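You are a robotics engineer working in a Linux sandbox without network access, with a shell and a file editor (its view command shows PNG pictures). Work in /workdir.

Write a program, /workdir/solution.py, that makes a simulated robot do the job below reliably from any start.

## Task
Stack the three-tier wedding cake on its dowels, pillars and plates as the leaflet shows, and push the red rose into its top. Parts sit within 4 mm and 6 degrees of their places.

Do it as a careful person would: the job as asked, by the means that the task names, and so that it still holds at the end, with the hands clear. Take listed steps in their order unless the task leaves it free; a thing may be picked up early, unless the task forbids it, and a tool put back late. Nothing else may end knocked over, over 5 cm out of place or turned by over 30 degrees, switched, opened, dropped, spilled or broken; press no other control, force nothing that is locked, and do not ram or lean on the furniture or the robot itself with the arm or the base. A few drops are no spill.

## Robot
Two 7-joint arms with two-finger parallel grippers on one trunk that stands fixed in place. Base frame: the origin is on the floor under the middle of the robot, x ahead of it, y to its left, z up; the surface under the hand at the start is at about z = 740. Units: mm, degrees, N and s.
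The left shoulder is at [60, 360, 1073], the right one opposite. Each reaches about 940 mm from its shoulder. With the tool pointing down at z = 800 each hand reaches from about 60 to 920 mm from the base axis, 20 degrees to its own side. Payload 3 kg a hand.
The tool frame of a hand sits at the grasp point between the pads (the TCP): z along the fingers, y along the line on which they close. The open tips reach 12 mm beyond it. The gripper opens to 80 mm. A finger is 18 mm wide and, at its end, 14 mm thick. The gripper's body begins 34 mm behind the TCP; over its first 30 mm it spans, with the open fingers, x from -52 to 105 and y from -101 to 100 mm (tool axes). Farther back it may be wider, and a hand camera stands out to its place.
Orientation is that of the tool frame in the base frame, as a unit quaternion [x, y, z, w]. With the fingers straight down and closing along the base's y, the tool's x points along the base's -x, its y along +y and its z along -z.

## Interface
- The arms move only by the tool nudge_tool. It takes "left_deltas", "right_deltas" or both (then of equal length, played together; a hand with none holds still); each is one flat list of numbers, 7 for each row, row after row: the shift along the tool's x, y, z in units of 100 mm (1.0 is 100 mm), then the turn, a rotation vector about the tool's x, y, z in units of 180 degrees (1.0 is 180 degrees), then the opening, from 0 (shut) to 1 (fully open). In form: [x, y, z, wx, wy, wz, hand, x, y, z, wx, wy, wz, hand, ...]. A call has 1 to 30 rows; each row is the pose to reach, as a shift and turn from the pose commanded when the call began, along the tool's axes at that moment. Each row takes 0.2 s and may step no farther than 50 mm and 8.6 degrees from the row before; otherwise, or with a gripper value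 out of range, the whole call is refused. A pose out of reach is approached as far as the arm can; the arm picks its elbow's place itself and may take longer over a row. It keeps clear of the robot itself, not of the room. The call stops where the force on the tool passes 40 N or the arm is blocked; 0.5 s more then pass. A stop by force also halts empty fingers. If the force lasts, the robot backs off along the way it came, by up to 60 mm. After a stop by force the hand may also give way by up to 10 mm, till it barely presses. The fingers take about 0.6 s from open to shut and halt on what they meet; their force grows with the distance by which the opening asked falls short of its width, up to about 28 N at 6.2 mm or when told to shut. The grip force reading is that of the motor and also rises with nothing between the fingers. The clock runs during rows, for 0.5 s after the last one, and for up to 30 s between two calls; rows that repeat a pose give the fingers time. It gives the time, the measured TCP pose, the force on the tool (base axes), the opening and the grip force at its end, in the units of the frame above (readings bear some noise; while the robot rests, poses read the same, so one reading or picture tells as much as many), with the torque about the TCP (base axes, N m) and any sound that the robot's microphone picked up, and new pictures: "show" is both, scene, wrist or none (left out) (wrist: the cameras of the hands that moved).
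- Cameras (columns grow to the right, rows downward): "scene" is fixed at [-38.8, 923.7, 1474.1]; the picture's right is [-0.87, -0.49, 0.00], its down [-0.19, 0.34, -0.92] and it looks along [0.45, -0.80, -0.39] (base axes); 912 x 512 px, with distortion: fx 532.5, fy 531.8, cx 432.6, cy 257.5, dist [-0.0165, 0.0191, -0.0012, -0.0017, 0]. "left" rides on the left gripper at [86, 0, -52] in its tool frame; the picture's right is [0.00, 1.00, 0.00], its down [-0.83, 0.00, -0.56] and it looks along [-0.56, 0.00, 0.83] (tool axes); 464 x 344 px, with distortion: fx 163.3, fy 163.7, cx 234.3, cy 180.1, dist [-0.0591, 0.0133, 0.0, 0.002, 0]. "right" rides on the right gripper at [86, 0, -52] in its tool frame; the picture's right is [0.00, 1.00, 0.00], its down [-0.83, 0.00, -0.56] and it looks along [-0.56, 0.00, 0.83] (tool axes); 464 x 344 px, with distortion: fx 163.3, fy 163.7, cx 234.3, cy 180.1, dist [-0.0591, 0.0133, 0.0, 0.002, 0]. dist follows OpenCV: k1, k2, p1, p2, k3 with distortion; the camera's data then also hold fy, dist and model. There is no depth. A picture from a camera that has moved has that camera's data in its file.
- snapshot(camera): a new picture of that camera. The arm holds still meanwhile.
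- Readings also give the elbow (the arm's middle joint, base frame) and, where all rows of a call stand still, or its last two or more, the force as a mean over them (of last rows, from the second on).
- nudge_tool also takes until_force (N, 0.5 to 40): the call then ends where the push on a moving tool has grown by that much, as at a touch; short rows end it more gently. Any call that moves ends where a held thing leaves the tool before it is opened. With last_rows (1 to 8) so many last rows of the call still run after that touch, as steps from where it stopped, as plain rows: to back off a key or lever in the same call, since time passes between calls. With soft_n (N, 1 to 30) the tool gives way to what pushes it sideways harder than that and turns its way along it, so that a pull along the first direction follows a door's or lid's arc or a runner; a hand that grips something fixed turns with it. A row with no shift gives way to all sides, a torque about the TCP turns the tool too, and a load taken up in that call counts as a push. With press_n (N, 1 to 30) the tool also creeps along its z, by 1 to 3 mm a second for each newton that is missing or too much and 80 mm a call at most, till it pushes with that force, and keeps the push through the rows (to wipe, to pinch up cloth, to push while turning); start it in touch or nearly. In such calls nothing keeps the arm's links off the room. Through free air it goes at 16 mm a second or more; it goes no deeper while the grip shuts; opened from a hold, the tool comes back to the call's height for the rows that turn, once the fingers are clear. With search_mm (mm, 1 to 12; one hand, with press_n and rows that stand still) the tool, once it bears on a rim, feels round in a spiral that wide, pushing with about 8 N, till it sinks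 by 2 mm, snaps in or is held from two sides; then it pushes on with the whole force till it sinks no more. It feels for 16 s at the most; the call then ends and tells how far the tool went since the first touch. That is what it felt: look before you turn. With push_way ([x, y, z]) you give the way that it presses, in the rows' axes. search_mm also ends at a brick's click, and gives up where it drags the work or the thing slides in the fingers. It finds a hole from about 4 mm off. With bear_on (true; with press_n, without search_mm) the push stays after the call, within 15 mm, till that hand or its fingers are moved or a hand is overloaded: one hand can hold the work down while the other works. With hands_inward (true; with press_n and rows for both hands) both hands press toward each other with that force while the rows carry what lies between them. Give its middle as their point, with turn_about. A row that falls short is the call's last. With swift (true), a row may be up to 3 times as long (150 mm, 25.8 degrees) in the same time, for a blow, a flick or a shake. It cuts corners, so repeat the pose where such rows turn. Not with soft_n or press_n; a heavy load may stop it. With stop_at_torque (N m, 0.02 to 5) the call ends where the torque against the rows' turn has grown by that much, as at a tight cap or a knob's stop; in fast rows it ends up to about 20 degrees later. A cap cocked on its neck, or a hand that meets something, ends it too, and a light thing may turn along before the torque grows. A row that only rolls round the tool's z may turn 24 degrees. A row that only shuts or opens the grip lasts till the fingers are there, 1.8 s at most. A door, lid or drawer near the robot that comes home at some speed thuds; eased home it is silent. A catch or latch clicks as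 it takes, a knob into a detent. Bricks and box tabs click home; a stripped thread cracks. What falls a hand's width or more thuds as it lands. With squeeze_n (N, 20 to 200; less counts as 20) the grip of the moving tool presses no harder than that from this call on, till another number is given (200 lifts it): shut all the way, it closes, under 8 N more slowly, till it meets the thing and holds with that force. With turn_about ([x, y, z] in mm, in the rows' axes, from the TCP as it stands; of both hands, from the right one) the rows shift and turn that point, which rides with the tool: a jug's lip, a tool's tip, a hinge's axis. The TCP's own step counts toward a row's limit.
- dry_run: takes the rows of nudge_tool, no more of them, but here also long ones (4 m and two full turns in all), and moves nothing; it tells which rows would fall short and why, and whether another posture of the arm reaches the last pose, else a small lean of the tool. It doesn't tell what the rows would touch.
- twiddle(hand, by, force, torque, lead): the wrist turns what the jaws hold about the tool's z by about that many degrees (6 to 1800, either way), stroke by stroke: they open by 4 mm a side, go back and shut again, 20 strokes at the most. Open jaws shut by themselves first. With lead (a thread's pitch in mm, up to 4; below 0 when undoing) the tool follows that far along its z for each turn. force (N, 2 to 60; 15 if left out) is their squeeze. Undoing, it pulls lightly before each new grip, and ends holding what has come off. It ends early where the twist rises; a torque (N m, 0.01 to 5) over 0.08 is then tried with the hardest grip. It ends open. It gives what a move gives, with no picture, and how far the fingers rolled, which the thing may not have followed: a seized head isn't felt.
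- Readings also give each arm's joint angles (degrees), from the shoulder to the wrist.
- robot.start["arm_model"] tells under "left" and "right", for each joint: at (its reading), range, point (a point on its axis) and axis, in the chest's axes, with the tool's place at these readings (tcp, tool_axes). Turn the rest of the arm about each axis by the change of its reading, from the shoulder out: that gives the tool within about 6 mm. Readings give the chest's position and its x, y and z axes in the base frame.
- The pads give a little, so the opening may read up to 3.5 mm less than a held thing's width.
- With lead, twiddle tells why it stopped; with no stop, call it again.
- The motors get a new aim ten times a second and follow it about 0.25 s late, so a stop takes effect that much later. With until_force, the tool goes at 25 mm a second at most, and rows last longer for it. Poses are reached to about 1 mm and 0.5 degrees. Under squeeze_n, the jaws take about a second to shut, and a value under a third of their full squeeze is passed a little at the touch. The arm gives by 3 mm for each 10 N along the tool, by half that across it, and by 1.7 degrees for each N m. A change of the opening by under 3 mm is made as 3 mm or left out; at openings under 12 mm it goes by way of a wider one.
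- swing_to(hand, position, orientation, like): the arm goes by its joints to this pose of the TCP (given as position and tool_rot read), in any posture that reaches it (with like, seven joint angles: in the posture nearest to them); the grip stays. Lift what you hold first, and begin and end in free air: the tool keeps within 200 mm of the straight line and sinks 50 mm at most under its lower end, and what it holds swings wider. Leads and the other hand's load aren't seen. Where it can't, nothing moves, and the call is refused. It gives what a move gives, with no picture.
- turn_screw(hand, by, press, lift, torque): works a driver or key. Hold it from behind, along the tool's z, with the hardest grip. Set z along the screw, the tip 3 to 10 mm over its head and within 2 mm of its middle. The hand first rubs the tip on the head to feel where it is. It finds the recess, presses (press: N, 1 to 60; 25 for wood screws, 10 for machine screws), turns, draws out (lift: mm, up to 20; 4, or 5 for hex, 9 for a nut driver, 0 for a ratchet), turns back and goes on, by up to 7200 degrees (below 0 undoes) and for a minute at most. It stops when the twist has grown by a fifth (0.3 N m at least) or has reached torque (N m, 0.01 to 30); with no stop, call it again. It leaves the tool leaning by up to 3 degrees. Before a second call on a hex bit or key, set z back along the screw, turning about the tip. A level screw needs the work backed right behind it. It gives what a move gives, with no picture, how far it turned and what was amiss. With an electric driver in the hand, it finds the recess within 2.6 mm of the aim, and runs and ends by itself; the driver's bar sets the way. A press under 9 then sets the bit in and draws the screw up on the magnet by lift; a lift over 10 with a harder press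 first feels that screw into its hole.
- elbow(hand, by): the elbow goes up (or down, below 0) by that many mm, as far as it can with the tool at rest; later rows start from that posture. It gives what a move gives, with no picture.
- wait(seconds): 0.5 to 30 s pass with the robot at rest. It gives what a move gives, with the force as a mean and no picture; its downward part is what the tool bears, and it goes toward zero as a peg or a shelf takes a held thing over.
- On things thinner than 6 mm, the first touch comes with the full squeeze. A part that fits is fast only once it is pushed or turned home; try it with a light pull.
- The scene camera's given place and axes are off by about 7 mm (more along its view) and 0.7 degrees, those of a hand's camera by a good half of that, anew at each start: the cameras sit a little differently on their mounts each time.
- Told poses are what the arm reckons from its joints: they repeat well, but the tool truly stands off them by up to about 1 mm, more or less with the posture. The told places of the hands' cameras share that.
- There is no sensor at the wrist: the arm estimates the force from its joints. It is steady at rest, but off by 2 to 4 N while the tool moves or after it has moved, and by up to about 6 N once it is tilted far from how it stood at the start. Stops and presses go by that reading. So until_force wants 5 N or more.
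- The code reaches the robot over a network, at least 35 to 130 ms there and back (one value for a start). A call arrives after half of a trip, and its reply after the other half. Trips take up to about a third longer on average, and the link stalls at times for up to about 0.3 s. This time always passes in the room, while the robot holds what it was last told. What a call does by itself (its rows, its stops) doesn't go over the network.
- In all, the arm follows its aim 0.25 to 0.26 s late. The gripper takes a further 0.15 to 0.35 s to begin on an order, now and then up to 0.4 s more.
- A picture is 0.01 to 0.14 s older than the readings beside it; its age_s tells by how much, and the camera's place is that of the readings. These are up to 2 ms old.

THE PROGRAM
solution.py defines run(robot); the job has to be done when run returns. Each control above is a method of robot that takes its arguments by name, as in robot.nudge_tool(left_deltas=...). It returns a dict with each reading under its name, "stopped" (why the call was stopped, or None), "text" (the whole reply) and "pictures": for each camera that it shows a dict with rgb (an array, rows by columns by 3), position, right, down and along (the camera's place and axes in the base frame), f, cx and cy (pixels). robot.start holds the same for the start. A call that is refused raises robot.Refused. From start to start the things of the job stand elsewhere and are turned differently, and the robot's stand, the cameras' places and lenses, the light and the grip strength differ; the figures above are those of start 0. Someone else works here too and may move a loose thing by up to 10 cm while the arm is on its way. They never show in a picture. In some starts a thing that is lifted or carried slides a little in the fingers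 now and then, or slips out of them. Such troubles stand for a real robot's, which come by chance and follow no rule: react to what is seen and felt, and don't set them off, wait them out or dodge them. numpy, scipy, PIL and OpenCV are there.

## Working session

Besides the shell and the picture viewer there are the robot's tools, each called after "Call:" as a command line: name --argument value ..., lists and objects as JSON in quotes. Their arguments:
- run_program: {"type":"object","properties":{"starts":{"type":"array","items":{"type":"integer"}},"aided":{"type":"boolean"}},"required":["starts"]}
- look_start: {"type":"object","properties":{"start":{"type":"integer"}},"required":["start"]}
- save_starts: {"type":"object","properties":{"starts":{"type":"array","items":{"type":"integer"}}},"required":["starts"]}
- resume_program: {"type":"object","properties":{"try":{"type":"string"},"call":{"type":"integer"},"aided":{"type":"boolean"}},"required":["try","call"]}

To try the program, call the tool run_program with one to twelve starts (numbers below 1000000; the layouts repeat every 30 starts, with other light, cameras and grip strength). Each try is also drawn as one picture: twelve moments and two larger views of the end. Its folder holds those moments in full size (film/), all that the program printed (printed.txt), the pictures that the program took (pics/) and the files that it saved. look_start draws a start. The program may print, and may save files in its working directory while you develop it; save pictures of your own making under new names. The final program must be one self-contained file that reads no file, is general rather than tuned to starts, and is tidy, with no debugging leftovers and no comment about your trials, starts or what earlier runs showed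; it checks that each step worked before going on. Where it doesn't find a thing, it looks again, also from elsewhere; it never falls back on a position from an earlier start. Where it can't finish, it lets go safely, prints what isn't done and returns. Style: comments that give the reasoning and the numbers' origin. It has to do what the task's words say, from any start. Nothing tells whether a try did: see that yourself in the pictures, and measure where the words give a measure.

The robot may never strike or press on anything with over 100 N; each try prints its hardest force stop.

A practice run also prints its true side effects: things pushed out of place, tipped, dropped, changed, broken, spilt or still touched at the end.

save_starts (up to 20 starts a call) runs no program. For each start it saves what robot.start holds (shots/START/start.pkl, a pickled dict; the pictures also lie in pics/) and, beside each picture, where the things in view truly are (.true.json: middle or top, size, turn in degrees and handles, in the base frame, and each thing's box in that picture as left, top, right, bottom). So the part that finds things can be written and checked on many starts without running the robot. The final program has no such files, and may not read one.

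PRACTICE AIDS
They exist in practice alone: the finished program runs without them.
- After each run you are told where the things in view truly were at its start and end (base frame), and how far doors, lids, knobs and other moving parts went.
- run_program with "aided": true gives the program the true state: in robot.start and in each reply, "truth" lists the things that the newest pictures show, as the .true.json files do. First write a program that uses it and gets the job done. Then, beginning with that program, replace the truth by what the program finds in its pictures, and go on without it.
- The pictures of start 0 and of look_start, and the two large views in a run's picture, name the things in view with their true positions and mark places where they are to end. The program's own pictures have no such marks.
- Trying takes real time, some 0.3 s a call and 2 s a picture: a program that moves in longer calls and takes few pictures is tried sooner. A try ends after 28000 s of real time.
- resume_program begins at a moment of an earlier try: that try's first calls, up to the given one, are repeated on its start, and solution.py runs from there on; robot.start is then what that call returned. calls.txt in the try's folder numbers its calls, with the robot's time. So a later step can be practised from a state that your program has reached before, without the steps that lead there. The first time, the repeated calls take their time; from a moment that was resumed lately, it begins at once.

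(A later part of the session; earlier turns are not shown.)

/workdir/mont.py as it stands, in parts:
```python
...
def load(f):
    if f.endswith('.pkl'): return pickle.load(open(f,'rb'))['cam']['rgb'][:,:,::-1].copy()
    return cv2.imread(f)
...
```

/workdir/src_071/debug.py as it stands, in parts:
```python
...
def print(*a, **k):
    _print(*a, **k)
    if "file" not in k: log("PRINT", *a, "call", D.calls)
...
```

Call:
run_program --starts '[131]'

```text
start 131: the program ran to its end; ended at 973 s after 666 calls; force stops 0; side effects: none; picture: runs/073_start131/film.png
truly, at the start (base frame, mm): bottom cake tier middle [795.0, 50.0, 796.0], turned -90.0 degrees; long cake dowel middle [630.0, -115.0, 814.0], turned -90.0 degrees; long cake pillar middle [697.0, -115.0, 780.0], turned -90.0 degrees; long cake dowel middle [630.0, -163.0, 814.0], turned -90.0 degrees; long cake pillar middle [697.0, -177.0, 780.0], turned -90.0 degrees; long cake dowel middle [630.0, -211.0, 814.0], turned -90.0 degrees; long cake pillar middle [697.0, -239.0, 780.0], turned -90.0 degrees; long cake dowel middle [630.0, -259.0, 814.0], turned -90.0 degrees; long cake pillar middle [697.0, -301.0, 780.0], turned -90.0 degrees; large separator plate middle [830.0, -255.0, 765.0], turned -90.0 degrees; middle cake tier middle [700.0, 320.0, 808.0], turned -90.0 degrees; short cake dowel middle [780.0, -115.0, 797.0], turned -90.0 degrees; short cake pillar middle [630.0, 110.0, 772.0], turned -90.0 degrees; short cake dowel middle [830.0, -115.0, 797.0], turned -90.0 degrees; short cake pillar middle [630.0, 50.0, 772.0], turned -90.0 degrees; short cake dowel middle [880.0, -115.0, 797.0], turned -90.0 degrees
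truly, at the end (base frame, mm): bottom cake tier middle [795.0, 50.0, 796.0], turned -90.0 degrees; long cake pillar middle [831.0, 13.0, 872.0], turned -90.0 degrees; long cake pillar middle [831.0, 86.0, 872.0], turned -75.0 degrees; long cake pillar middle [757.0, 13.0, 872.0], turned -68.0 degrees; long cake pillar middle [757.0, 86.0, 872.0], turned -75.0 degrees; large separator plate middle [794.0, 49.0, 906.0], turned -90.0 degrees; middle cake tier middle [793.0, 49.0, 943.0], turned -91.0 degrees; short cake pillar middle [828.0, 49.0, 1001.0], turned -89.0 degrees; short cake pillar middle [777.0, 20.0, 1001.0], turned -82.0 degrees; short cake pillar middle [778.0, 78.0, 1001.0], turned -82.0 degrees; small separator plate middle [794.0, 49.0, 1028.0], turned -91.0 degrees; top cake tier middle [795.0, 49.0, 1056.0], turned -90.0 degrees; large red sugar rose middle [794.0, 49.0, 1087.0], turned -71.0 degrees
Done: survey of the table
Done: long dowels
Done: long pillars
Setback: the large plate is no longer where it was
Done: large plate
Done: middle tier
Done: short dowels
Done: short pillars
Done: small plate
Done: top tier
Done: rose
```

```bash
cd /workdir && python3 - <<'E'
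import json,glob,numpy as np,cv2
d='runs/073_start131/pics/'
F=sorted(glob.glob(d+'*.png'),key=lambda f:int(f.split('/')[-1].split('_')[0]))
sel=[]
for f in F:
    c=json.load(open(f[:-4]+'.json'));n=int(f.split('/')[-1].split('_')[0])
    if 250<n<400: print(f.split('/')[-1],c['position'])
E
cat runs/071_start131/printed.txt; cat runs/072_start131/printed.txt | head -20
```

```text
256_right.png [738.8, -26.7, 962.1]
258_right.png [650.8, -427.9, 934.2]
260_right.png [599.3, -330.0, 873.4]
263_right.png [601.0, -326.7, 830.1]
270_right.png [671.7, 35.9, 967.6]
292_right.png [670.9, 34.7, 961.4]
295_right.png [634.2, -358.1, 933.3]
297_right.png [596.1, -253.6, 871.8]
300_right.png [596.7, -252.5, 831.2]
306_right.png [670.4, -38.5, 968.6]
329_right.png [670.4, -38.9, 962.8]
331_right.png [713.8, -179.4, 938.5]
333_right.png [732.4, -287.6, 877.2]
335_right.png [759.9, -391.3, 947.5]
337_right.png [731.4, -263.7, 947.9]
339_right.png [720.8, -133.3, 947.6]
341_right.png [720.0, -184.6, 938.6]
343_right.png [738.8, -294.3, 877.0]
346_right.png [736.5, -294.2, 801.4]
354_left.png [581.3, 259.8, 925.4]
372_right.png [699.4, 12.0, 1014.8]
378_left.png [806.3, 141.7, 1090.7]
380_left.png [711.2, 411.9, 984.3]
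386_right.png [670.8, 252.6, 982.2]
391_left.png [707.3, 390.4, 881.0]
Done: survey of the table
Done: long dowels
Done: long pillars
Done: large plate
Done: middle tier
Done: short dowels
Setback: the short pillar is no longer where it was
Setback: the short pillar is no longer where it was
Done: short pillars
Setback: the small plate is no longer where it was
Done: small plate
Done: top tier
Done: rose
Done: survey of the table
Done: long dowels
Done: long pillars
Setback: the large plate is no longer where it was
Done: large plate
Done: middle tier
Done: short dowels
Done: short pillars
Done: small plate
Done: top tier
Done: rose
```

```bash
cd /workdir && python3 - <<'E'
import cv2,numpy as np
d='runs/073_start131/pics/'
import glob
F=sorted(glob.glob(d+'*right.png'),key=lambda f:int(f.split('/')[-1].split('_')[0]))
fs=[F[1],F[2],d+'331_right.png',d+'333_right.png',d+'341_right.png',d+'343_right.png']
ims=[]
for f in fs:
    im=cv2.imread(f)[::-1,::-1].copy();cv2.putText(im,f.split('/')[-1],(5,18),0,.6,(0,0,255),2);ims.append(im)
cv2.imwrite('m131.png',np.vstack([np.hstack(ims[:3]),np.hstack(ims[3:])]))
E
```

```text
(no output)
```

View /workdir/m131.png

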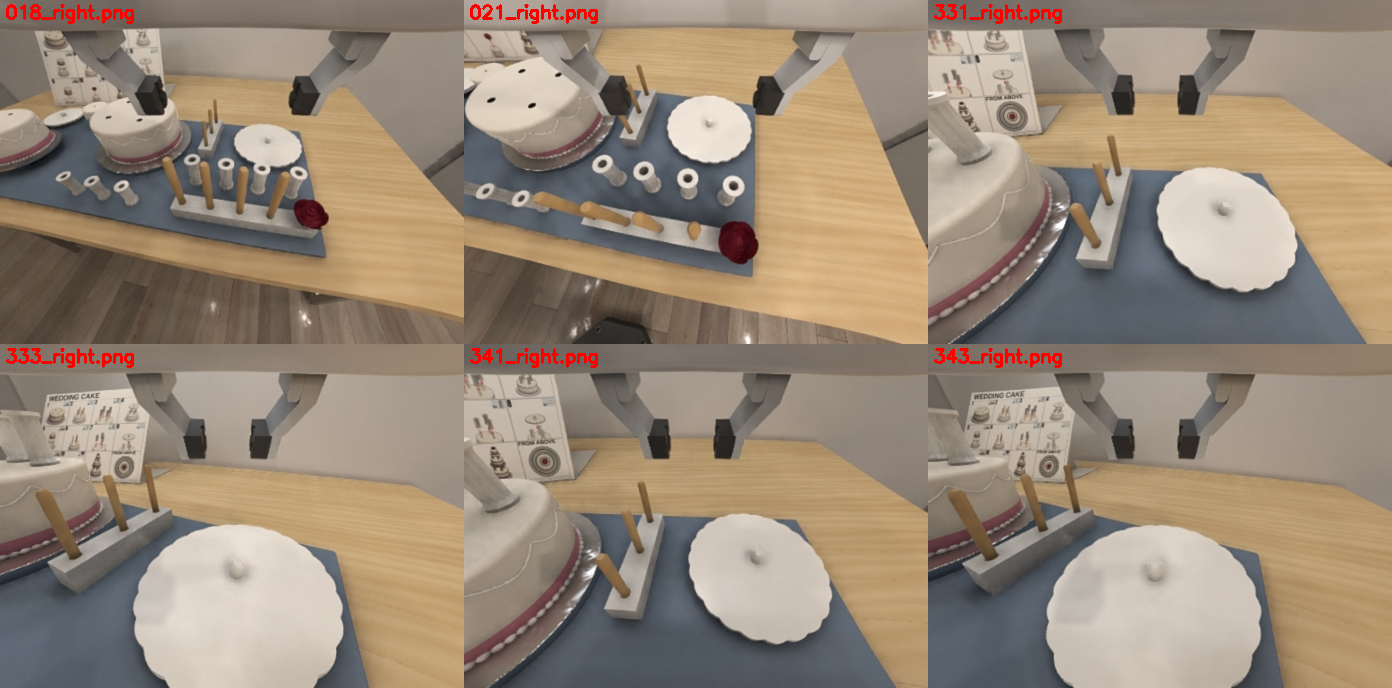

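Call:
run_program --starts '[136,137,138,139,140,141,142,143,144,145,146,147]'

```text
start 136: the program ran to its end; ended at 949 s after 660 calls; force stops 0; side effects: none; picture: runs/074_start136/film.png
truly, at the start (base frame, mm): bottom cake tier middle [795.0, 50.0, 796.0], turned -90.0 degrees; long cake dowel middle [630.0, -115.0, 814.0], turned -90.0 degrees; long cake pillar middle [697.0, -115.0, 780.0], turned -90.0 degrees; long cake dowel middle [630.0, -163.0, 814.0], turned -90.0 degrees; long cake pillar middle [697.0, -177.0, 780.0], turned -90.0 degrees; long cake dowel middle [630.0, -211.0, 814.0], turned -90.0 degrees; long cake pillar middle [697.0, -239.0, 780.0], turned -90.0 degrees; long cake dowel middle [630.0, -259.0, 814.0], turned -90.0 degrees; long cake pillar middle [697.0, -301.0, 780.0], turned -90.0 degrees; large separator plate middle [830.0, -255.0, 765.0], turned -90.0 degrees; middle cake tier middle [700.0, 320.0, 808.0], turned -90.0 degrees; short cake dowel middle [780.0, -115.0, 797.0], turned -90.0 degrees; short cake pillar middle [630.0, 110.0, 772.0], turned -90.0 degrees; short cake dowel middle [830.0, -115.0, 797.0], turned -90.0 degrees; short cake pillar middle [630.0, 50.0, 772.0], turned -90.0 degrees; short cake dowel middle [880.0, -115.0, 797.0], turned -90.0 degrees
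truly, at the end (base frame, mm): bottom cake tier middle [795.0, 50.0, 796.0], turned -90.0 degrees; long cake pillar middle [832.0, 14.0, 872.0], turned -90.0 degrees; long cake pillar middle [832.0, 87.0, 872.0], turned -75.0 degrees; long cake pillar middle [758.0, 13.0, 872.0], turned -68.0 degrees; long cake pillar middle [758.0, 87.0, 872.0], turned -81.0 degrees; large separator plate middle [795.0, 51.0, 906.0], turned -90.0 degrees; middle cake tier middle [794.0, 51.0, 943.0], turned -90.0 degrees; short cake pillar middle [828.0, 50.0, 1001.0], turned -90.0 degrees; short cake pillar middle [778.0, 21.0, 1001.0], turned -82.0 degrees; short cake pillar middle [777.0, 80.0, 1001.0], turned -82.0 degrees; small separator plate middle [794.0, 50.0, 1028.0], turned -89.0 degrees; top cake tier middle [795.0, 50.0, 1056.0], turned -90.0 degrees; large red sugar rose middle [795.0, 50.0, 1087.0], turned -67.0 degrees
Done: survey of the table
Done: long dowels
Done: long pillars
Done: large plate
Done: middle tier
Done: short dowels
Done: short pillars
Done: small plate
Done: top tier
Done: rose

start 137: the program ran to its end; ended at 939 s after 658 calls; force stops 0; side effects: none; picture: runs/074_start137/film.png
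truly, at the start (base frame, mm): bottom cake tier middle [795.0, 50.0, 796.0], turned -90.0 degrees; long cake dowel middle [630.0, -115.0, 814.0], turned -90.0 degrees; long cake pillar middle [697.0, -115.0, 780.0], turned -90.0 degrees; long cake dowel middle [630.0, -163.0, 814.0], turned -90.0 degrees; long cake pillar middle [697.0, -177.0, 780.0], turned -90.0 degrees; long cake dowel middle [630.0, -211.0, 814.0], turned -90.0 degrees; long cake pillar middle [697.0, -239.0, 780.0], turned -90.0 degrees; long cake dowel middle [630.0, -259.0, 814.0], turned -90.0 degrees; long cake pillar middle [697.0, -301.0, 780.0], turned -90.0 degrees; large separator plate middle [830.0, -255.0, 765.0], turned -90.0 degrees; middle cake tier middle [700.0, 320.0, 808.0], turned -90.0 degrees; short cake dowel middle [780.0, -115.0, 797.0], turned -90.0 degrees; short cake pillar middle [630.0, 110.0, 772.0], turned -90.0 degrees; short cake dowel middle [830.0, -115.0, 797.0], turned -90.0 degrees; short cake pillar middle [630.0, 50.0, 772.0], turned -90.0 degrees; short cake dowel middle [880.0, -115.0, 797.0], turned -90.0 degrees
truly, at the end (base frame, mm): bottom cake tier middle [795.0, 50.0, 796.0], turned -90.0 degrees; long cake pillar middle [832.0, 14.0, 872.0], turned -91.0 degrees; long cake pillar middle [832.0, 88.0, 872.0], turned -77.0 degrees; long cake pillar middle [758.0, 14.0, 872.0], turned -69.0 degrees; long cake pillar middle [758.0, 88.0, 872.0], turned -87.0 degrees; large separator plate middle [795.0, 51.0, 906.0], turned -90.0 degrees; middle cake tier middle [794.0, 50.0, 943.0], turned -89.0 degrees; short cake pillar middle [828.0, 50.0, 1001.0], turned -90.0 degrees; short cake pillar middle [777.0, 21.0, 1001.0], turned -81.0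 degrees; short cake pillar middle [777.0, 80.0, 1001.0], turned -82.0 degrees; small separator plate middle [794.0, 51.0, 1028.0], turned -90.0 degrees; top cake tier middle [794.0, 51.0, 1056.0], turned -92.0 degrees; large red sugar rose middle [794.0, 51.0, 1087.0], turned -68.0 degrees
Done: survey of the table
Done: long dowels
Done: long pillars
Done: large plate
Done: middle tier
Done: short dowels
Done: short pillars
Done: small plate
Done: top tier
Done: rose

start 138: the program ran to its end; ended at 969 s after 660 calls; force stops 0; side effects: none; picture: runs/074_start138/film.png
truly, at the start (base frame, mm): bottom cake tier middle [795.0, 50.0, 796.0], turned -90.0 degrees; long cake dowel middle [630.0, -115.0, 814.0], turned -90.0 degrees; long cake pillar middle [697.0, -115.0, 780.0], turned -90.0 degrees; long cake dowel middle [630.0, -163.0, 814.0], turned -90.0 degrees; long cake pillar middle [697.0, -177.0, 780.0], turned -90.0 degrees; long cake dowel middle [630.0, -211.0, 814.0], turned -90.0 degrees; long cake pillar middle [697.0, -239.0, 780.0], turned -90.0 degrees; long cake dowel middle [630.0, -259.0, 814.0], turned -90.0 degrees; long cake pillar middle [697.0, -301.0, 780.0], turned -90.0 degrees; large separator plate middle [830.0, -255.0, 765.0], turned -90.0 degrees; middle cake tier middle [700.0, 320.0, 808.0], turned -90.0 degrees; short cake dowel middle [780.0, -115.0, 797.0], turned -90.0 degrees; short cake pillar middle [630.0, 110.0, 772.0], turned -90.0 degrees; short cake dowel middle [830.0, -115.0, 797.0], turned -90.0 degrees; short cake pillar middle [630.0, 50.0, 772.0], turned -90.0 degrees; short cake dowel middle [880.0, -115.0, 797.0], turned -90.0 degrees
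truly, at the end (base frame, mm): bottom cake tier middle [795.0, 50.0, 796.0], turned -90.0 degrees; long cake pillar middle [831.0, 14.0, 872.0], turned -90.0 degrees; long cake pillar middle [832.0, 87.0, 872.0], turned -75.0 degrees; long cake pillar middle [758.0, 14.0, 872.0], turned -67.0 degrees; long cake pillar middle [758.0, 88.0, 872.0], turned -90.0 degrees; large separator plate middle [794.0, 50.0, 906.0], turned -90.0 degrees; middle cake tier middle [794.0, 50.0, 943.0], turned -91.0 degrees; short cake pillar middle [827.0, 49.0, 1001.0], turned -90.0 degrees; short cake pillar middle [776.0, 21.0, 1001.0], turned -82.0 degrees; short cake pillar middle [777.0, 80.0, 1001.0], turned -82.0 degrees; small separator plate middle [794.0, 50.0, 1028.0], turned -91.0 degrees; top cake tier middle [795.0, 50.0, 1056.0], turned -90.0 degrees; large red sugar rose middle [794.0, 50.0, 1087.0], turned -69.0 degrees
Done: survey of the table
Done: long dowels
Done: long pillars
Done: large plate
Done: middle tier
Done: short dowels
Done: short pillars
Done: small plate
Done: top tier
Done: rose

start 139: the program ran to its end; ended at 968 s after 661 calls; force stops 0; side effects: none; picture: runs/074_start139/film.png
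truly, at the start (base frame, mm): bottom cake tier middle [795.0, 50.0, 796.0], turned -90.0 degrees; long cake dowel middle [630.0, -115.0, 814.0], turned -90.0 degrees; long cake pillar middle [697.0, -115.0, 780.0], turned -90.0 degrees; long cake dowel middle [630.0, -163.0, 814.0], turned -90.0 degrees; long cake pillar middle [697.0, -177.0, 780.0], turned -90.0 degrees; long cake dowel middle [630.0, -211.0, 814.0], turned -90.0 degrees; long cake pillar middle [697.0, -239.0, 780.0], turned -90.0 degrees; long cake dowel middle [630.0, -259.0, 814.0], turned -90.0 degrees; long cake pillar middle [697.0, -301.0, 780.0], turned -90.0 degrees; large separator plate middle [830.0, -255.0, 765.0], turned -90.0 degrees; middle cake tier middle [700.0, 320.0, 808.0], turned -90.0 degrees; short cake dowel middle [780.0, -115.0, 797.0], turned -90.0 degrees; short cake pillar middle [630.0, 110.0, 772.0], turned -90.0 degrees; short cake dowel middle [830.0, -115.0, 797.0], turned -90.0 degrees; short cake pillar middle [630.0, 50.0, 772.0], turned -90.0 degrees; short cake dowel middle [880.0, -115.0, 797.0], turned -90.0 degrees
truly, at the end (base frame, mm): bottom cake tier middle [795.0, 50.0, 796.0], turned -90.0 degrees; long cake pillar middle [831.0, 13.0, 872.0], turned -91.0 degrees; long cake pillar middle [832.0, 86.0, 872.0], turned -76.0 degrees; long cake pillar middle [758.0, 13.0, 872.0], turned -69.0 degrees; long cake pillar middle [758.0, 87.0, 872.0], turned -90.0 degrees; large separator plate middle [795.0, 50.0, 906.0], turned -91.0 degrees; middle cake tier middle [795.0, 49.0, 943.0], turned -92.0 degrees; short cake pillar middle [828.0, 49.0, 1001.0], turned -90.0 degrees; short cake pillar middle [776.0, 21.0, 1001.0], turned -82.0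 degrees; short cake pillar middle [778.0, 79.0, 1001.0], turned -82.0 degrees; small separator plate middle [794.0, 49.0, 1028.0], turned -92.0 degrees; top cake tier middle [795.0, 49.0, 1056.0], turned -90.0 degrees; large red sugar rose middle [795.0, 49.0, 1087.0], turned -68.0 degrees
Done: survey of the table
Done: long dowels
Done: long pillars
Done: large plate
Done: middle tier
Done: short dowels
Done: short pillars
Done: small plate
Done: top tier
Done: rose

start 140: the program ran to its end; ended at 975 s after 680 calls; force stops 0; side effects: none; picture: runs/074_start140/film.png
truly, at the start (base frame, mm): bottom cake tier middle [795.0, 50.0, 796.0], turned -90.0 degrees; long cake dowel middle [630.0, -115.0, 814.0], turned -90.0 degrees; long cake pillar middle [697.0, -115.0, 780.0], turned -90.0 degrees; long cake dowel middle [630.0, -163.0, 814.0], turned -90.0 degrees; long cake pillar middle [697.0, -177.0, 780.0], turned -90.0 degrees; long cake dowel middle [630.0, -211.0, 814.0], turned -90.0 degrees; long cake pillar middle [697.0, -239.0, 780.0], turned -90.0 degrees; long cake dowel middle [630.0, -259.0, 814.0], turned -90.0 degrees; long cake pillar middle [697.0, -301.0, 780.0], turned -90.0 degrees; large separator plate middle [830.0, -255.0, 765.0], turned -90.0 degrees; middle cake tier middle [700.0, 320.0, 808.0], turned -90.0 degrees; short cake dowel middle [780.0, -115.0, 797.0], turned -90.0 degrees; short cake pillar middle [630.0, 110.0, 772.0], turned -90.0 degrees; short cake dowel middle [830.0, -115.0, 797.0], turned -90.0 degrees; short cake pillar middle [630.0, 50.0, 772.0], turned -90.0 degrees; short cake dowel middle [880.0, -115.0, 797.0], turned -90.0 degrees
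truly, at the end (base frame, mm): bottom cake tier middle [795.0, 50.0, 796.0], turned -90.0 degrees; long cake pillar middle [831.0, 13.0, 872.0], turned -91.0 degrees; long cake pillar middle [832.0, 87.0, 872.0], turned -77.0 degrees; long cake pillar middle [758.0, 14.0, 872.0], turned -69.0 degrees; long cake pillar middle [759.0, 87.0, 872.0], turned -90.0 degrees; large separator plate middle [795.0, 50.0, 906.0], turned -90.0 degrees; middle cake tier middle [794.0, 50.0, 943.0], turned -91.0 degrees; short cake pillar middle [828.0, 49.0, 1001.0], turned -90.0 degrees; short cake pillar middle [777.0, 20.0, 1001.0], turned -82.0 degrees; short cake pillar middle [778.0, 79.0, 1001.0], turned -82.0 degrees; small separator plate middle [794.0, 49.0, 1028.0], turned -91.0 degrees; top cake tier middle [795.0, 48.0, 1056.0], turned -88.0 degrees; large red sugar rose middle [794.0, 48.0, 1087.0], turned -71.0 degrees
Done: survey of the table
Done: long dowels
Done: long pillars
Done: large plate
Done: middle tier
Done: short dowels
Done: short pillars
Setback: the small plate is no longer where it was
Done: small plate
Done: top tier
Done: rose

start 141: the program ran to its end; ended at 924 s after 656 calls; force stops 0; side effects: none; picture: runs/074_start141/film.png
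truly, at the start (base frame, mm): bottom cake tier middle [795.0, 50.0, 796.0], turned -90.0 degrees; long cake dowel middle [630.0, -115.0, 814.0], turned -90.0 degrees; long cake pillar middle [697.0, -115.0, 780.0], turned -90.0 degrees; long cake dowel middle [630.0, -163.0, 814.0], turned -90.0 degrees; long cake pillar middle [697.0, -177.0, 780.0], turned -90.0 degrees; long cake dowel middle [630.0, -211.0, 814.0], turned -90.0 degrees; long cake pillar middle [697.0, -239.0, 780.0], turned -90.0 degrees; long cake dowel middle [630.0, -259.0, 814.0], turned -90.0 degrees; long cake pillar middle [697.0, -301.0, 780.0], turned -90.0 degrees; large separator plate middle [830.0, -255.0, 765.0], turned -90.0 degrees; middle cake tier middle [700.0, 320.0, 808.0], turned -90.0 degrees; short cake dowel middle [780.0, -115.0, 797.0], turned -90.0 degrees; short cake pillar middle [630.0, 110.0, 772.0], turned -90.0 degrees; short cake dowel middle [830.0, -115.0, 797.0], turned -90.0 degrees; short cake pillar middle [630.0, 50.0, 772.0], turned -90.0 degrees; short cake dowel middle [880.0, -115.0, 797.0], turned -90.0 degrees
truly, at the end (base frame, mm): bottom cake tier middle [795.0, 50.0, 796.0], turned -90.0 degrees; long cake pillar middle [832.0, 14.0, 872.0], turned -91.0 degrees; long cake pillar middle [832.0, 88.0, 872.0], turned -76.0 degrees; long cake pillar middle [758.0, 14.0, 872.0], turned -67.0 degrees; long cake pillar middle [758.0, 87.0, 872.0], turned -84.0 degrees; large separator plate middle [794.0, 51.0, 906.0], turned -90.0 degrees; middle cake tier middle [794.0, 50.0, 943.0], turned -89.0 degrees; short cake pillar middle [829.0, 50.0, 1001.0], turned -89.0 degrees; short cake pillar middle [778.0, 20.0, 1001.0], turned -82.0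 degrees; short cake pillar middle [777.0, 79.0, 1001.0], turned -82.0 degrees; small separator plate middle [795.0, 50.0, 1028.0], turned -89.0 degrees; top cake tier middle [796.0, 50.0, 1056.0], turned -90.0 degrees; large red sugar rose middle [796.0, 50.0, 1087.0], turned -68.0 degrees
Done: survey of the table
Done: long dowels
Done: long pillars
Done: large plate
Done: middle tier
Done: short dowels
Done: short pillars
Done: small plate
Done: top tier
Done: rose

start 142: the program ran to its end; ended at 986 s after 680 calls; force stops 0; side effects: none; picture: runs/074_start142/film.png
truly, at the start (base frame, mm): bottom cake tier middle [795.0, 50.0, 796.0], turned -90.0 degrees; long cake dowel middle [630.0, -115.0, 814.0], turned -90.0 degrees; long cake pillar middle [697.0, -115.0, 780.0], turned -90.0 degrees; long cake dowel middle [630.0, -163.0, 814.0], turned -90.0 degrees; long cake pillar middle [697.0, -177.0, 780.0], turned -90.0 degrees; long cake dowel middle [630.0, -211.0, 814.0], turned -90.0 degrees; long cake pillar middle [697.0, -239.0, 780.0], turned -90.0 degrees; long cake dowel middle [630.0, -259.0, 814.0], turned -90.0 degrees; long cake pillar middle [697.0, -301.0, 780.0], turned -90.0 degrees; large separator plate middle [830.0, -255.0, 765.0], turned -90.0 degrees; middle cake tier middle [700.0, 320.0, 808.0], turned -90.0 degrees; short cake dowel middle [780.0, -115.0, 797.0], turned -90.0 degrees; short cake pillar middle [630.0, 110.0, 772.0], turned -90.0 degrees; short cake dowel middle [830.0, -115.0, 797.0], turned -90.0 degrees; short cake pillar middle [630.0, 50.0, 772.0], turned -90.0 degrees; short cake dowel middle [880.0, -115.0, 797.0], turned -90.0 degrees
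truly, at the end (base frame, mm): bottom cake tier middle [795.0, 50.0, 796.0], turned -90.0 degrees; long cake pillar middle [832.0, 14.0, 872.0], turned -90.0 degrees; long cake pillar middle [832.0, 87.0, 872.0], turned -74.0 degrees; long cake pillar middle [758.0, 14.0, 872.0], turned -68.0 degrees; long cake pillar middle [758.0, 88.0, 872.0], turned -84.0 degrees; large separator plate middle [795.0, 51.0, 906.0], turned -90.0 degrees; middle cake tier middle [795.0, 52.0, 943.0], turned -88.0 degrees; short cake pillar middle [828.0, 52.0, 1001.0], turned -90.0 degrees; short cake pillar middle [778.0, 21.0, 1001.0], turned -82.0 degrees; short cake pillar middle [776.0, 80.0, 1001.0], turned -82.0 degrees; small separator plate middle [794.0, 51.0, 1028.0], turned -88.0 degrees; top cake tier middle [794.0, 51.0, 1056.0], turned -90.0 degrees; large red sugar rose middle [794.0, 51.0, 1087.0], turned -69.0 degrees
Done: survey of the table
Done: long dowels
Done: long pillars
Done: large plate
Done: middle tier
Done: short dowels
Done: short pillars
Done: small plate
Done: top tier
Done: rose

start 143: the program ran to its end; ended at 1003 s after 674 calls; force stops 0; side effects: none; picture: runs/074_start143/film.png
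truly, at the start (base frame, mm): bottom cake tier middle [795.0, 50.0, 796.0], turned -90.0 degrees; long cake dowel middle [630.0, -115.0, 814.0], turned -90.0 degrees; long cake pillar middle [697.0, -115.0, 780.0], turned -90.0 degrees; long cake dowel middle [630.0, -163.0, 814.0], turned -90.0 degrees; long cake pillar middle [697.0, -177.0, 780.0], turned -90.0 degrees; long cake dowel middle [630.0, -211.0, 814.0], turned -90.0 degrees; long cake pillar middle [697.0, -239.0, 780.0], turned -90.0 degrees; long cake dowel middle [630.0, -259.0, 814.0], turned -90.0 degrees; long cake pillar middle [697.0, -301.0, 780.0], turned -90.0 degrees; large separator plate middle [830.0, -255.0, 765.0], turned -90.0 degrees; middle cake tier middle [700.0, 320.0, 808.0], turned -90.0 degrees; short cake dowel middle [780.0, -115.0, 797.0], turned -90.0 degrees; short cake pillar middle [630.0, 110.0, 772.0], turned -90.0 degrees; short cake dowel middle [830.0, -115.0, 797.0], turned -90.0 degrees; short cake pillar middle [630.0, 50.0, 772.0], turned -90.0 degrees; short cake dowel middle [880.0, -115.0, 797.0], turned -90.0 degrees
truly, at the end (base frame, mm): bottom cake tier middle [795.0, 50.0, 796.0], turned -90.0 degrees; long cake pillar middle [832.0, 13.0, 872.0], turned -89.0 degrees; long cake pillar middle [832.0, 87.0, 872.0], turned -75.0 degrees; long cake pillar middle [758.0, 13.0, 872.0], turned -68.0 degrees; long cake pillar middle [758.0, 87.0, 872.0], turned -90.0 degrees; large separator plate middle [795.0, 50.0, 906.0], turned -90.0 degrees; middle cake tier middle [795.0, 51.0, 943.0], turned -90.0 degrees; short cake pillar middle [829.0, 51.0, 1001.0], turned -90.0 degrees; short cake pillar middle [778.0, 21.0, 1001.0], turned -82.0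 degrees; short cake pillar middle [777.0, 80.0, 1001.0], turned -82.0 degrees; small separator plate middle [795.0, 51.0, 1028.0], turned -90.0 degrees; top cake tier middle [794.0, 51.0, 1056.0], turned -90.0 degrees; large red sugar rose middle [794.0, 51.0, 1087.0], turned -67.0 degrees
Done: survey of the table
Done: long dowels
Done: long pillars
Done: large plate
Done: middle tier
Done: short dowels
Done: short pillars
Done: small plate
Setback: stopped in row 3 (left hand): the held thing left the tool; the commanded pose is now the measured one
Done: top tier
Done: rose

start 144: the program ran to its end; ended at 1028 s after 693 calls; force stops 0; side effects: none; picture: runs/074_start144/film.png
truly, at the start (base frame, mm): bottom cake tier middle [795.0, 50.0, 796.0], turned -90.0 degrees; long cake dowel middle [630.0, -115.0, 814.0], turned -90.0 degrees; long cake pillar middle [697.0, -115.0, 780.0], turned -90.0 degrees; long cake dowel middle [630.0, -163.0, 814.0], turned -90.0 degrees; long cake pillar middle [697.0, -177.0, 780.0], turned -90.0 degrees; long cake dowel middle [630.0, -211.0, 814.0], turned -90.0 degrees; long cake pillar middle [697.0, -239.0, 780.0], turned -90.0 degrees; long cake dowel middle [630.0, -259.0, 814.0], turned -90.0 degrees; long cake pillar middle [697.0, -301.0, 780.0], turned -90.0 degrees; large separator plate middle [830.0, -255.0, 765.0], turned -90.0 degrees; middle cake tier middle [700.0, 320.0, 808.0], turned -90.0 degrees; short cake dowel middle [780.0, -115.0, 797.0], turned -90.0 degrees; short cake pillar middle [630.0, 110.0, 772.0], turned -90.0 degrees; short cake dowel middle [830.0, -115.0, 797.0], turned -90.0 degrees; short cake pillar middle [630.0, 50.0, 772.0], turned -90.0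 degrees; short cake dowel middle [880.0, -115.0, 797.0], turned -90.0 degrees
truly, at the end (base frame, mm): bottom cake tier middle [795.0, 50.0, 796.0], turned -90.0 degrees; long cake pillar middle [832.0, 13.0, 872.0], turned -90.0 degrees; long cake pillar middle [832.0, 86.0, 872.0], turned -75.0 degrees; long cake pillar middle [758.0, 12.0, 872.0], turned -68.0 degrees; long cake pillar middle [758.0, 86.0, 872.0], turned -90.0 degrees; large separator plate middle [795.0, 50.0, 906.0], turned -90.0 degrees; middle cake tier middle [795.0, 50.0, 943.0], turned -89.0 degrees; short cake pillar middle [828.0, 50.0, 1001.0], turned -89.0 degrees; short cake pillar middle [777.0, 20.0, 1001.0], turned -82.0 degrees; short cake pillar middle [777.0, 79.0, 1001.0], turned -81.0 degrees; small separator plate middle [793.0, 50.0, 1028.0], turned -89.0 degrees; top cake tier middle [794.0, 49.0, 1056.0], turned -90.0 degrees; large red sugar rose middle [794.0, 49.0, 1087.0], turned -67.0 degrees
Done: survey of the table
Done: long dowels
Done: long pillars
Done: large plate
Done: middle tier
Done: short dowels
Done: short pillars
Done: small plate
Setback: the top tier slipped out
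Done: top tier
Done: rose

start 145: the program ran to its end; ended at 990 s after 684 calls; force stops 0; side effects: none; picture: runs/074_start145/film.png
truly, at the start (base frame, mm): bottom cake tier middle [795.0, 50.0, 796.0], turned -90.0 degrees; long cake dowel middle [630.0, -115.0, 814.0], turned -90.0 degrees; long cake pillar middle [697.0, -115.0, 780.0], turned -90.0 degrees; long cake dowel middle [630.0, -163.0, 814.0], turned -90.0 degrees; long cake pillar middle [697.0, -177.0, 780.0], turned -90.0 degrees; long cake dowel middle [630.0, -211.0, 814.0], turned -90.0 degrees; long cake pillar middle [697.0, -239.0, 780.0], turned -90.0 degrees; long cake dowel middle [630.0, -259.0, 814.0], turned -90.0 degrees; long cake pillar middle [697.0, -301.0, 780.0], turned -90.0 degrees; large separator plate middle [830.0, -255.0, 765.0], turned -90.0 degrees; middle cake tier middle [700.0, 320.0, 808.0], turned -90.0 degrees; short cake dowel middle [780.0, -115.0, 797.0], turned -90.0 degrees; short cake pillar middle [630.0, 110.0, 772.0], turned -90.0 degrees; short cake dowel middle [830.0, -115.0, 797.0], turned -90.0 degrees; short cake pillar middle [630.0, 50.0, 772.0], turned -90.0 degrees; short cake dowel middle [880.0, -115.0, 797.0], turned -90.0 degrees
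truly, at the end (base frame, mm): bottom cake tier middle [795.0, 50.0, 796.0], turned -90.0 degrees; long cake pillar middle [832.0, 12.0, 872.0], turned -90.0 degrees; long cake pillar middle [831.0, 85.0, 872.0], turned -75.0 degrees; long cake pillar middle [758.0, 12.0, 872.0], turned -69.0 degrees; long cake pillar middle [758.0, 85.0, 872.0], turned -89.0 degrees; large separator plate middle [795.0, 49.0, 906.0], turned -90.0 degrees; middle cake tier middle [794.0, 49.0, 943.0], turned -89.0 degrees; short cake pillar middle [828.0, 49.0, 1001.0], turned -90.0 degrees; short cake pillar middle [777.0, 20.0, 1001.0], turned -83.0 degrees; short cake pillar middle [777.0, 79.0, 1001.0], turned -82.0 degrees; small separator plate middle [794.0, 50.0, 1028.0], turned -90.0 degrees; top cake tier middle [795.0, 50.0, 1056.0], turned -90.0 degrees; large red sugar rose middle [795.0, 50.0, 1087.0], turned -68.0 degrees
Done: survey of the table
Done: long dowels
Done: long pillars
Setback: the large plate is no longer where it was
Done: large plate
Done: middle tier
Done: short dowels
Done: short pillars
Done: small plate
Done: top tier
Done: rose

start 146: the program ran to its end; ended at 997 s after 665 calls; force stops 0; side effects: none; picture: runs/074_start146/film.png
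truly, at the start (base frame, mm): bottom cake tier middle [795.0, 50.0, 796.0], turned -90.0 degrees; long cake dowel middle [630.0, -115.0, 814.0], turned -90.0 degrees; long cake pillar middle [697.0, -115.0, 780.0], turned -90.0 degrees; long cake dowel middle [630.0, -163.0, 814.0], turned -90.0 degrees; long cake pillar middle [697.0, -177.0, 780.0], turned -90.0 degrees; long cake dowel middle [630.0, -211.0, 814.0], turned -90.0 degrees; long cake pillar middle [697.0, -239.0, 780.0], turned -90.0 degrees; long cake dowel middle [630.0, -259.0, 814.0], turned -90.0 degrees; long cake pillar middle [697.0, -301.0, 780.0], turned -90.0 degrees; large separator plate middle [830.0, -255.0, 765.0], turned -90.0 degrees; middle cake tier middle [700.0, 320.0, 808.0], turned -90.0 degrees; short cake dowel middle [780.0, -115.0, 797.0], turned -90.0 degrees; short cake pillar middle [630.0, 110.0, 772.0], turned -90.0 degrees; short cake dowel middle [830.0, -115.0, 797.0], turned -90.0 degrees; short cake pillar middle [630.0, 50.0, 772.0], turned -90.0 degrees; short cake dowel middle [880.0, -115.0, 797.0], turned -90.0 degrees
truly, at the end (base frame, mm): bottom cake tier middle [795.0, 50.0, 796.0], turned -90.0 degrees; long cake pillar middle [832.0, 14.0, 872.0], turned -91.0 degrees; long cake pillar middle [832.0, 88.0, 872.0], turned -75.0 degrees; long cake pillar middle [758.0, 14.0, 872.0], turned -68.0 degrees; long cake pillar middle [758.0, 88.0, 872.0], turned -90.0 degrees; large separator plate middle [795.0, 51.0, 906.0], turned -90.0 degrees; middle cake tier middle [795.0, 50.0, 943.0], turned -92.0 degrees; short cake pillar middle [829.0, 48.0, 1001.0], turned -90.0 degrees; short cake pillar middle [776.0, 22.0, 1001.0], turned -79.0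 degrees; short cake pillar middle [779.0, 80.0, 1001.0], turned -82.0 degrees; small separator plate middle [795.0, 50.0, 1028.0], turned -93.0 degrees; top cake tier middle [795.0, 50.0, 1056.0], turned -89.0 degrees; large red sugar rose middle [795.0, 50.0, 1087.0], turned -73.0 degrees
Done: survey of the table
Done: long dowels
Done: long pillars
Done: large plate
Done: middle tier
Done: short dowels
Done: short pillars
Done: small plate
Done: top tier
Done: rose

start 147: the program ran to its end; ended at 939 s after 673 calls; force stops 0; side effects: none; picture: runs/074_start147/film.png
truly, at the start (base frame, mm): bottom cake tier middle [795.0, 50.0, 796.0], turned -90.0 degrees; long cake dowel middle [630.0, -115.0, 814.0], turned -90.0 degrees; long cake pillar middle [697.0, -115.0, 780.0], turned -90.0 degrees; long cake dowel middle [630.0, -163.0, 814.0], turned -90.0 degrees; long cake pillar middle [697.0, -177.0, 780.0], turned -90.0 degrees; long cake dowel middle [630.0, -211.0, 814.0], turned -90.0 degrees; long cake pillar middle [697.0, -239.0, 780.0], turned -90.0 degrees; long cake dowel middle [630.0, -259.0, 814.0], turned -90.0 degrees; long cake pillar middle [697.0, -301.0, 780.0], turned -90.0 degrees; large separator plate middle [830.0, -255.0, 765.0], turned -90.0 degrees; middle cake tier middle [700.0, 320.0, 808.0], turned -90.0 degrees; short cake dowel middle [780.0, -115.0, 797.0], turned -90.0 degrees; short cake pillar middle [630.0, 110.0, 772.0], turned -90.0 degrees; short cake dowel middle [830.0, -115.0, 797.0], turned -90.0 degrees; short cake pillar middle [630.0, 50.0, 772.0], turned -90.0 degrees; short cake dowel middle [880.0, -115.0, 797.0], turned -90.0 degrees
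truly, at the end (base frame, mm): bottom cake tier middle [795.0, 50.0, 796.0], turned -90.0 degrees; long cake pillar middle [832.0, 13.0, 872.0], turned -91.0 degrees; long cake pillar middle [832.0, 87.0, 872.0], turned -76.0 degrees; long cake pillar middle [758.0, 13.0, 872.0], turned -68.0 degrees; long cake pillar middle [759.0, 87.0, 872.0], turned -76.0 degrees; large separator plate middle [795.0, 50.0, 906.0], turned -90.0 degrees; middle cake tier middle [795.0, 50.0, 943.0], turned -91.0 degrees; short cake pillar middle [830.0, 49.0, 1001.0], turned -90.0 degrees; short cake pillar middle [778.0, 20.0, 1001.0], turned -82.0 degrees; short cake pillar middle [779.0, 79.0, 1001.0], turned -82.0 degrees; small separator plate middle [796.0, 50.0, 1028.0], turned -91.0 degrees; top cake tier middle [797.0, 49.0, 1056.0], turned -90.0 degrees; large red sugar rose middle [796.0, 50.0, 1087.0], turned -68.0 degrees
Done: survey of the table
Done: long dowels
Done: long pillars
Setback: the large plate is no longer where it was
Done: large plate
Done: middle tier
Done: short dowels
Done: short pillars
Done: small plate
Done: top tier
Done: rose
```

```bash
cd /workdir && cp solution.py final_074.py && rm -rf src_074 && cp -r src src_074 && python3 - <<'E'
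import json,glob,numpy as np
def ls(run,lo,hi):
    d='runs/074_start%d/pics/'%run; print('==',run)
    for f in sorted(glob.glob(d+'*.png'),key=lambda f:int(f.split('/')[-1].split('_')[0])):
        n=int(f.split('/')[-1].split('_')[0])
        if lo<n<hi: print(' ',f.split('/')[-1],json.load(open(f[:-4]+'.json'))['position'])
ls(143,585,655);ls(144,585,672);ls(140,540,615);ls(145,325,375);ls(147,320,365)
E
grep -v 'nudge_tool\|snapshot' runs/074_start143/calls.txt | tail; grep -v 'nudge_tool\|snapshot' runs/074_start144/calls.txt | tail
```

```text
== 143
  586_left.png [511.2, -65.1, 918.8]
  588_left.png [543.8, 40.3, 857.7]
  591_left.png [543.2, 39.9, 815.7]
  598_left.png [684.8, 118.9, 1076.1]
  620_left.png [684.5, 117.9, 1083.1]
  622_left.png [746.2, 300.7, 923.5]
  625_left.png [765.3, 410.3, 862.6]
  628_left.png [767.8, 413.9, 802.1]
  635_right.png [581.8, -161.4, 1046.4]
  652_left.png [702.0, 88.1, 1124.4]
== 144
  586_left.png [684.0, 58.5, 1082.8]
  588_left.png [509.4, -64.8, 917.6]
  590_left.png [542.8, 41.3, 857.2]
  593_left.png [542.4, 40.5, 816.1]
  600_left.png [683.2, 118.0, 1076.1]
  622_left.png [682.5, 117.2, 1082.7]
  624_left.png [745.5, 301.4, 924.3]
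  626_left.png [763.9, 409.9, 862.4]
  630_left.png [765.4, 412.3, 802.6]
  637_right.png [582.8, -163.5, 1046.5]
  640_right.png [582.8, -163.7, 1046.6]
  657_left.png [697.5, 80.1, 1124.1]
  661_left.png [790.1, 357.2, 998.0]
  663_left.png [764.5, 253.3, 908.2]
  666_left.png [764.1, 253.7, 835.8]
== 140
  548_left.png [735.9, 87.7, 1083.0]
  550_left.png [510.2, -3.7, 918.6]
  552_left.png [543.2, 102.4, 857.3]
  555_left.png [542.7, 100.7, 816.3]
  561_left.png [684.4, 59.5, 1075.0]
  584_left.png [683.1, 59.9, 1083.7]
  586_left.png [509.9, -63.7, 919.1]
  588_left.png [542.2, 42.5, 857.6]
  591_left.png [543.3, 40.7, 815.7]
  598_left.png [685.6, 118.3, 1076.1]
== 145
  346_right.png [671.7, -37.4, 962.0]
  348_right.png [717.5, -185.0, 938.4]
  350_right.png [736.2, -294.1, 878.8]
  353_right.png [735.9, -292.7, 800.4]
  357_right.png [760.7, -395.8, 946.1]
  359_right.png [734.2, -267.9, 947.6]
  361_right.png [725.6, -137.3, 946.7]
  363_right.png [625.2, -245.5, 938.3]
  365_right.png [706.2, -321.3, 876.8]
  367_right.png [706.1, -320.4, 801.1]
  374_left.png [581.8, 260.8, 923.9]
== 147
  332_right.png [672.1, -39.8, 962.9]
  334_right.png [717.6, -184.2, 937.9]
  336_right.png [736.5, -293.7, 876.3]
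  339_right.png [737.8, -295.2, 802.3]
  342_right.png [761.7, -397.3, 947.5]
  345_right.png [735.8, -269.3, 948.1]
  347_right.png [727.3, -138.9, 948.3]
  349_right.png [623.4, -252.9, 938.6]
  351_right.png [704.9, -328.9, 877.5]
  354_right.png [705.1, -330.3, 802.2]
  362_left.png [582.4, 260.5, 926.3]
3 4.8 s elbow
13 22.2 s elbow
612 905.0 s wait
3 5.4 s elbow
13 22.8 s elbow
613 909.4 s wait
620 921.5 s wait
621 922.6 s wait
622 923.8 s wait
623 924.9 s wait
624 926.0 s wait
625 927.2 s wait
643 950.7 s wait
```

View /workdir/runs/074_start144/film.png

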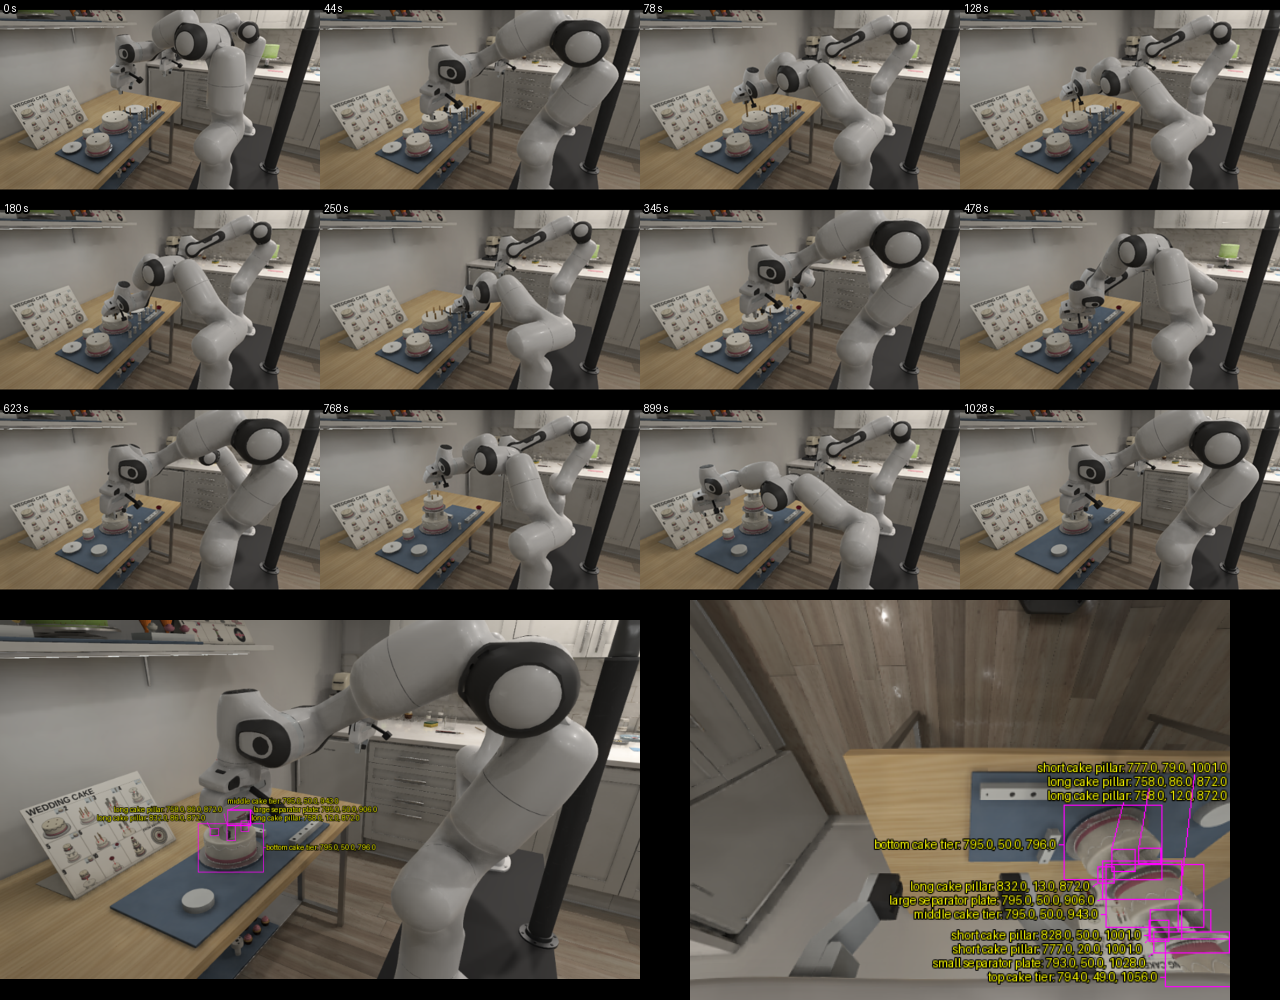

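```bash
cd /workdir && python3 - <<'E'
import json,glob,numpy as np,cv2
def P(run):
    d='runs/074_start%d/pics/'%run
    return sorted(glob.glob(d+'*.png'),key=lambda f:int(f.split('/')[-1].split('_')[0]))
for run,lo,hi in ((143,652,720),(144,657,740),(140,598,660)):
    print('==',run)
    for f in P(run):
        n=int(f.split('/')[-1].split('_')[0])
        if lo<n<hi: print(' ',f.split('/')[-1],json.load(open(f[:-4]+'.json'))['position'])
E
sed -n 600,620p runs/074_start143/calls.txt; sed -n 605,632p runs/074_start144/calls.txt
```

```text
== 143
  656_left.png [789.8, 356.7, 998.7]
  658_left.png [764.1, 252.8, 908.4]
  661_left.png [767.1, 253.5, 835.7]
  674_left.png [792.2, 357.3, 998.3]
  676_left.png [766.1, 253.3, 908.1]
  678_left.png [766.3, 252.9, 836.2]
  686_left.png [695.3, 63.0, 1128.7]
  691_left.png [695.4, 63.1, 1164.0]
  694_right.png [566.3, -432.7, 933.6]
  696_right.png [530.1, -328.1, 872.5]
  699_right.png [531.6, -326.4, 825.3]
  705_right.png [707.5, -1.3, 1157.2]
  707_left.png [583.0, 262.4, 1104.5]
  708_right.png [707.8, -1.3, 1156.9]
== 144
  661_left.png [790.1, 357.2, 998.0]
  663_left.png [764.5, 253.3, 908.2]
  666_left.png [764.1, 253.7, 835.8]
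  685_left.png [743.9, 127.9, 1083.0]
  687_left.png [768.5, 254.8, 973.2]
  689_left.png [796.7, 382.7, 1003.4]
  691_left.png [789.3, 357.6, 999.6]
  693_left.png [763.1, 253.8, 907.8]
  696_left.png [764.1, 253.2, 835.5]
  706_left.png [693.8, 62.4, 1128.4]
  710_left.png [693.7, 61.6, 1163.7]
  713_right.png [568.3, -433.3, 933.0]
  715_right.png [531.7, -328.4, 871.9]
  718_right.png [531.5, -326.3, 825.6]
  724_right.png [707.1, -0.9, 1156.1]
  726_left.png [581.2, 261.4, 1103.4]
  727_right.png [707.2, -0.6, 1156.9]
== 140
  620_left.png [685.4, 118.0, 1082.6]
  622_left.png [750.0, 306.5, 924.9]
  624_left.png [768.3, 415.2, 864.3]
  627_left.png [767.9, 414.4, 801.1]
  631_left.png [777.1, 243.7, 987.2]
  633_left.png [765.4, 373.9, 947.7]
  635_left.png [771.9, 504.6, 947.4]
  637_left.png [775.5, 495.7, 924.6]
  639_left.png [710.7, 405.8, 863.7]
  641_left.png [710.5, 403.4, 801.6]
  648_right.png [583.8, -164.2, 1045.4]
  651_right.png [583.9, -164.2, 1045.5]
600 889.1 s snapshot
601 891.2 s nudge_tool
602 891.3 s snapshot
603 892.6 s nudge_tool
604 893.7 s nudge_tool
605 893.8 s snapshot
606 896.3 s nudge_tool
607 898.0 s nudge_tool
608 899.2 s nudge_tool
609 900.4 s nudge_tool
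610 901.6 s nudge_tool
611 902.9 s nudge_tool
612 905.0 s wait
613 907.3 s nudge_tool
614 910.5 s nudge_tool
615 912.2 s nudge_tool
616 914.0 s nudge_tool
617 916.7 s nudge_tool
618 916.8 s snapshot
619 919.1 s nudge_tool
620 919.2 s snapshot
605 899.0 s snapshot
606 901.0 s nudge_tool
607 901.2 s snapshot
608 902.5 s nudge_tool
609 903.5 s nudge_tool
610 903.6 s snapshot
611 906.1 s nudge_tool
612 907.3 s nudge_tool
613 909.4 s wait
614 910.6 s nudge_tool
615 911.9 s nudge_tool
616 913.1 s nudge_tool
617 915.1 s nudge_tool
618 919.4 s nudge_tool
619 920.4 s nudge_tool
620 921.5 s wait
621 922.6 s wait
622 923.8 s wait
623 924.9 s wait
624 926.0 s wait
625 927.2 s wait
626 928.6 s nudge_tool
627 930.5 s nudge_tool
628 932.8 s nudge_tool
629 932.9 s snapshot
630 935.5 s nudge_tool
631 935.6 s snapshot
632 937.8 s nudge_tool
```

```bash
cd /workdir && python3 - <<'E'
import cv2,numpy as np
def im(run,n):
    f='runs/074_start%d/pics/%s.png'%(run,n);i=cv2.imread(f)[::-1,::-1].copy();cv2.putText(i,'%d %s'%(run,n),(5,18),0,.6,(0,0,255),2);return i
rows=[[im(143,'658_left'),im(143,'676_left'),im(143,'691_left')],
      [im(144,'663_left'),im(144,'693_left'),im(144,'710_left')]]
cv2.imwrite('ma.png',np.vstack([np.hstack(r) for r in rows]))
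rows=[[im(140,'624_left'),im(145,'350_right'),im(147,'336_right')],
      [im(140,'627_left'),im(145,'353_right'),im(147,'339_right')]]
cv2.imwrite('mb.png',np.vstack([np.hstack(r) for r in rows]))
E
```

```text
(no output)
```

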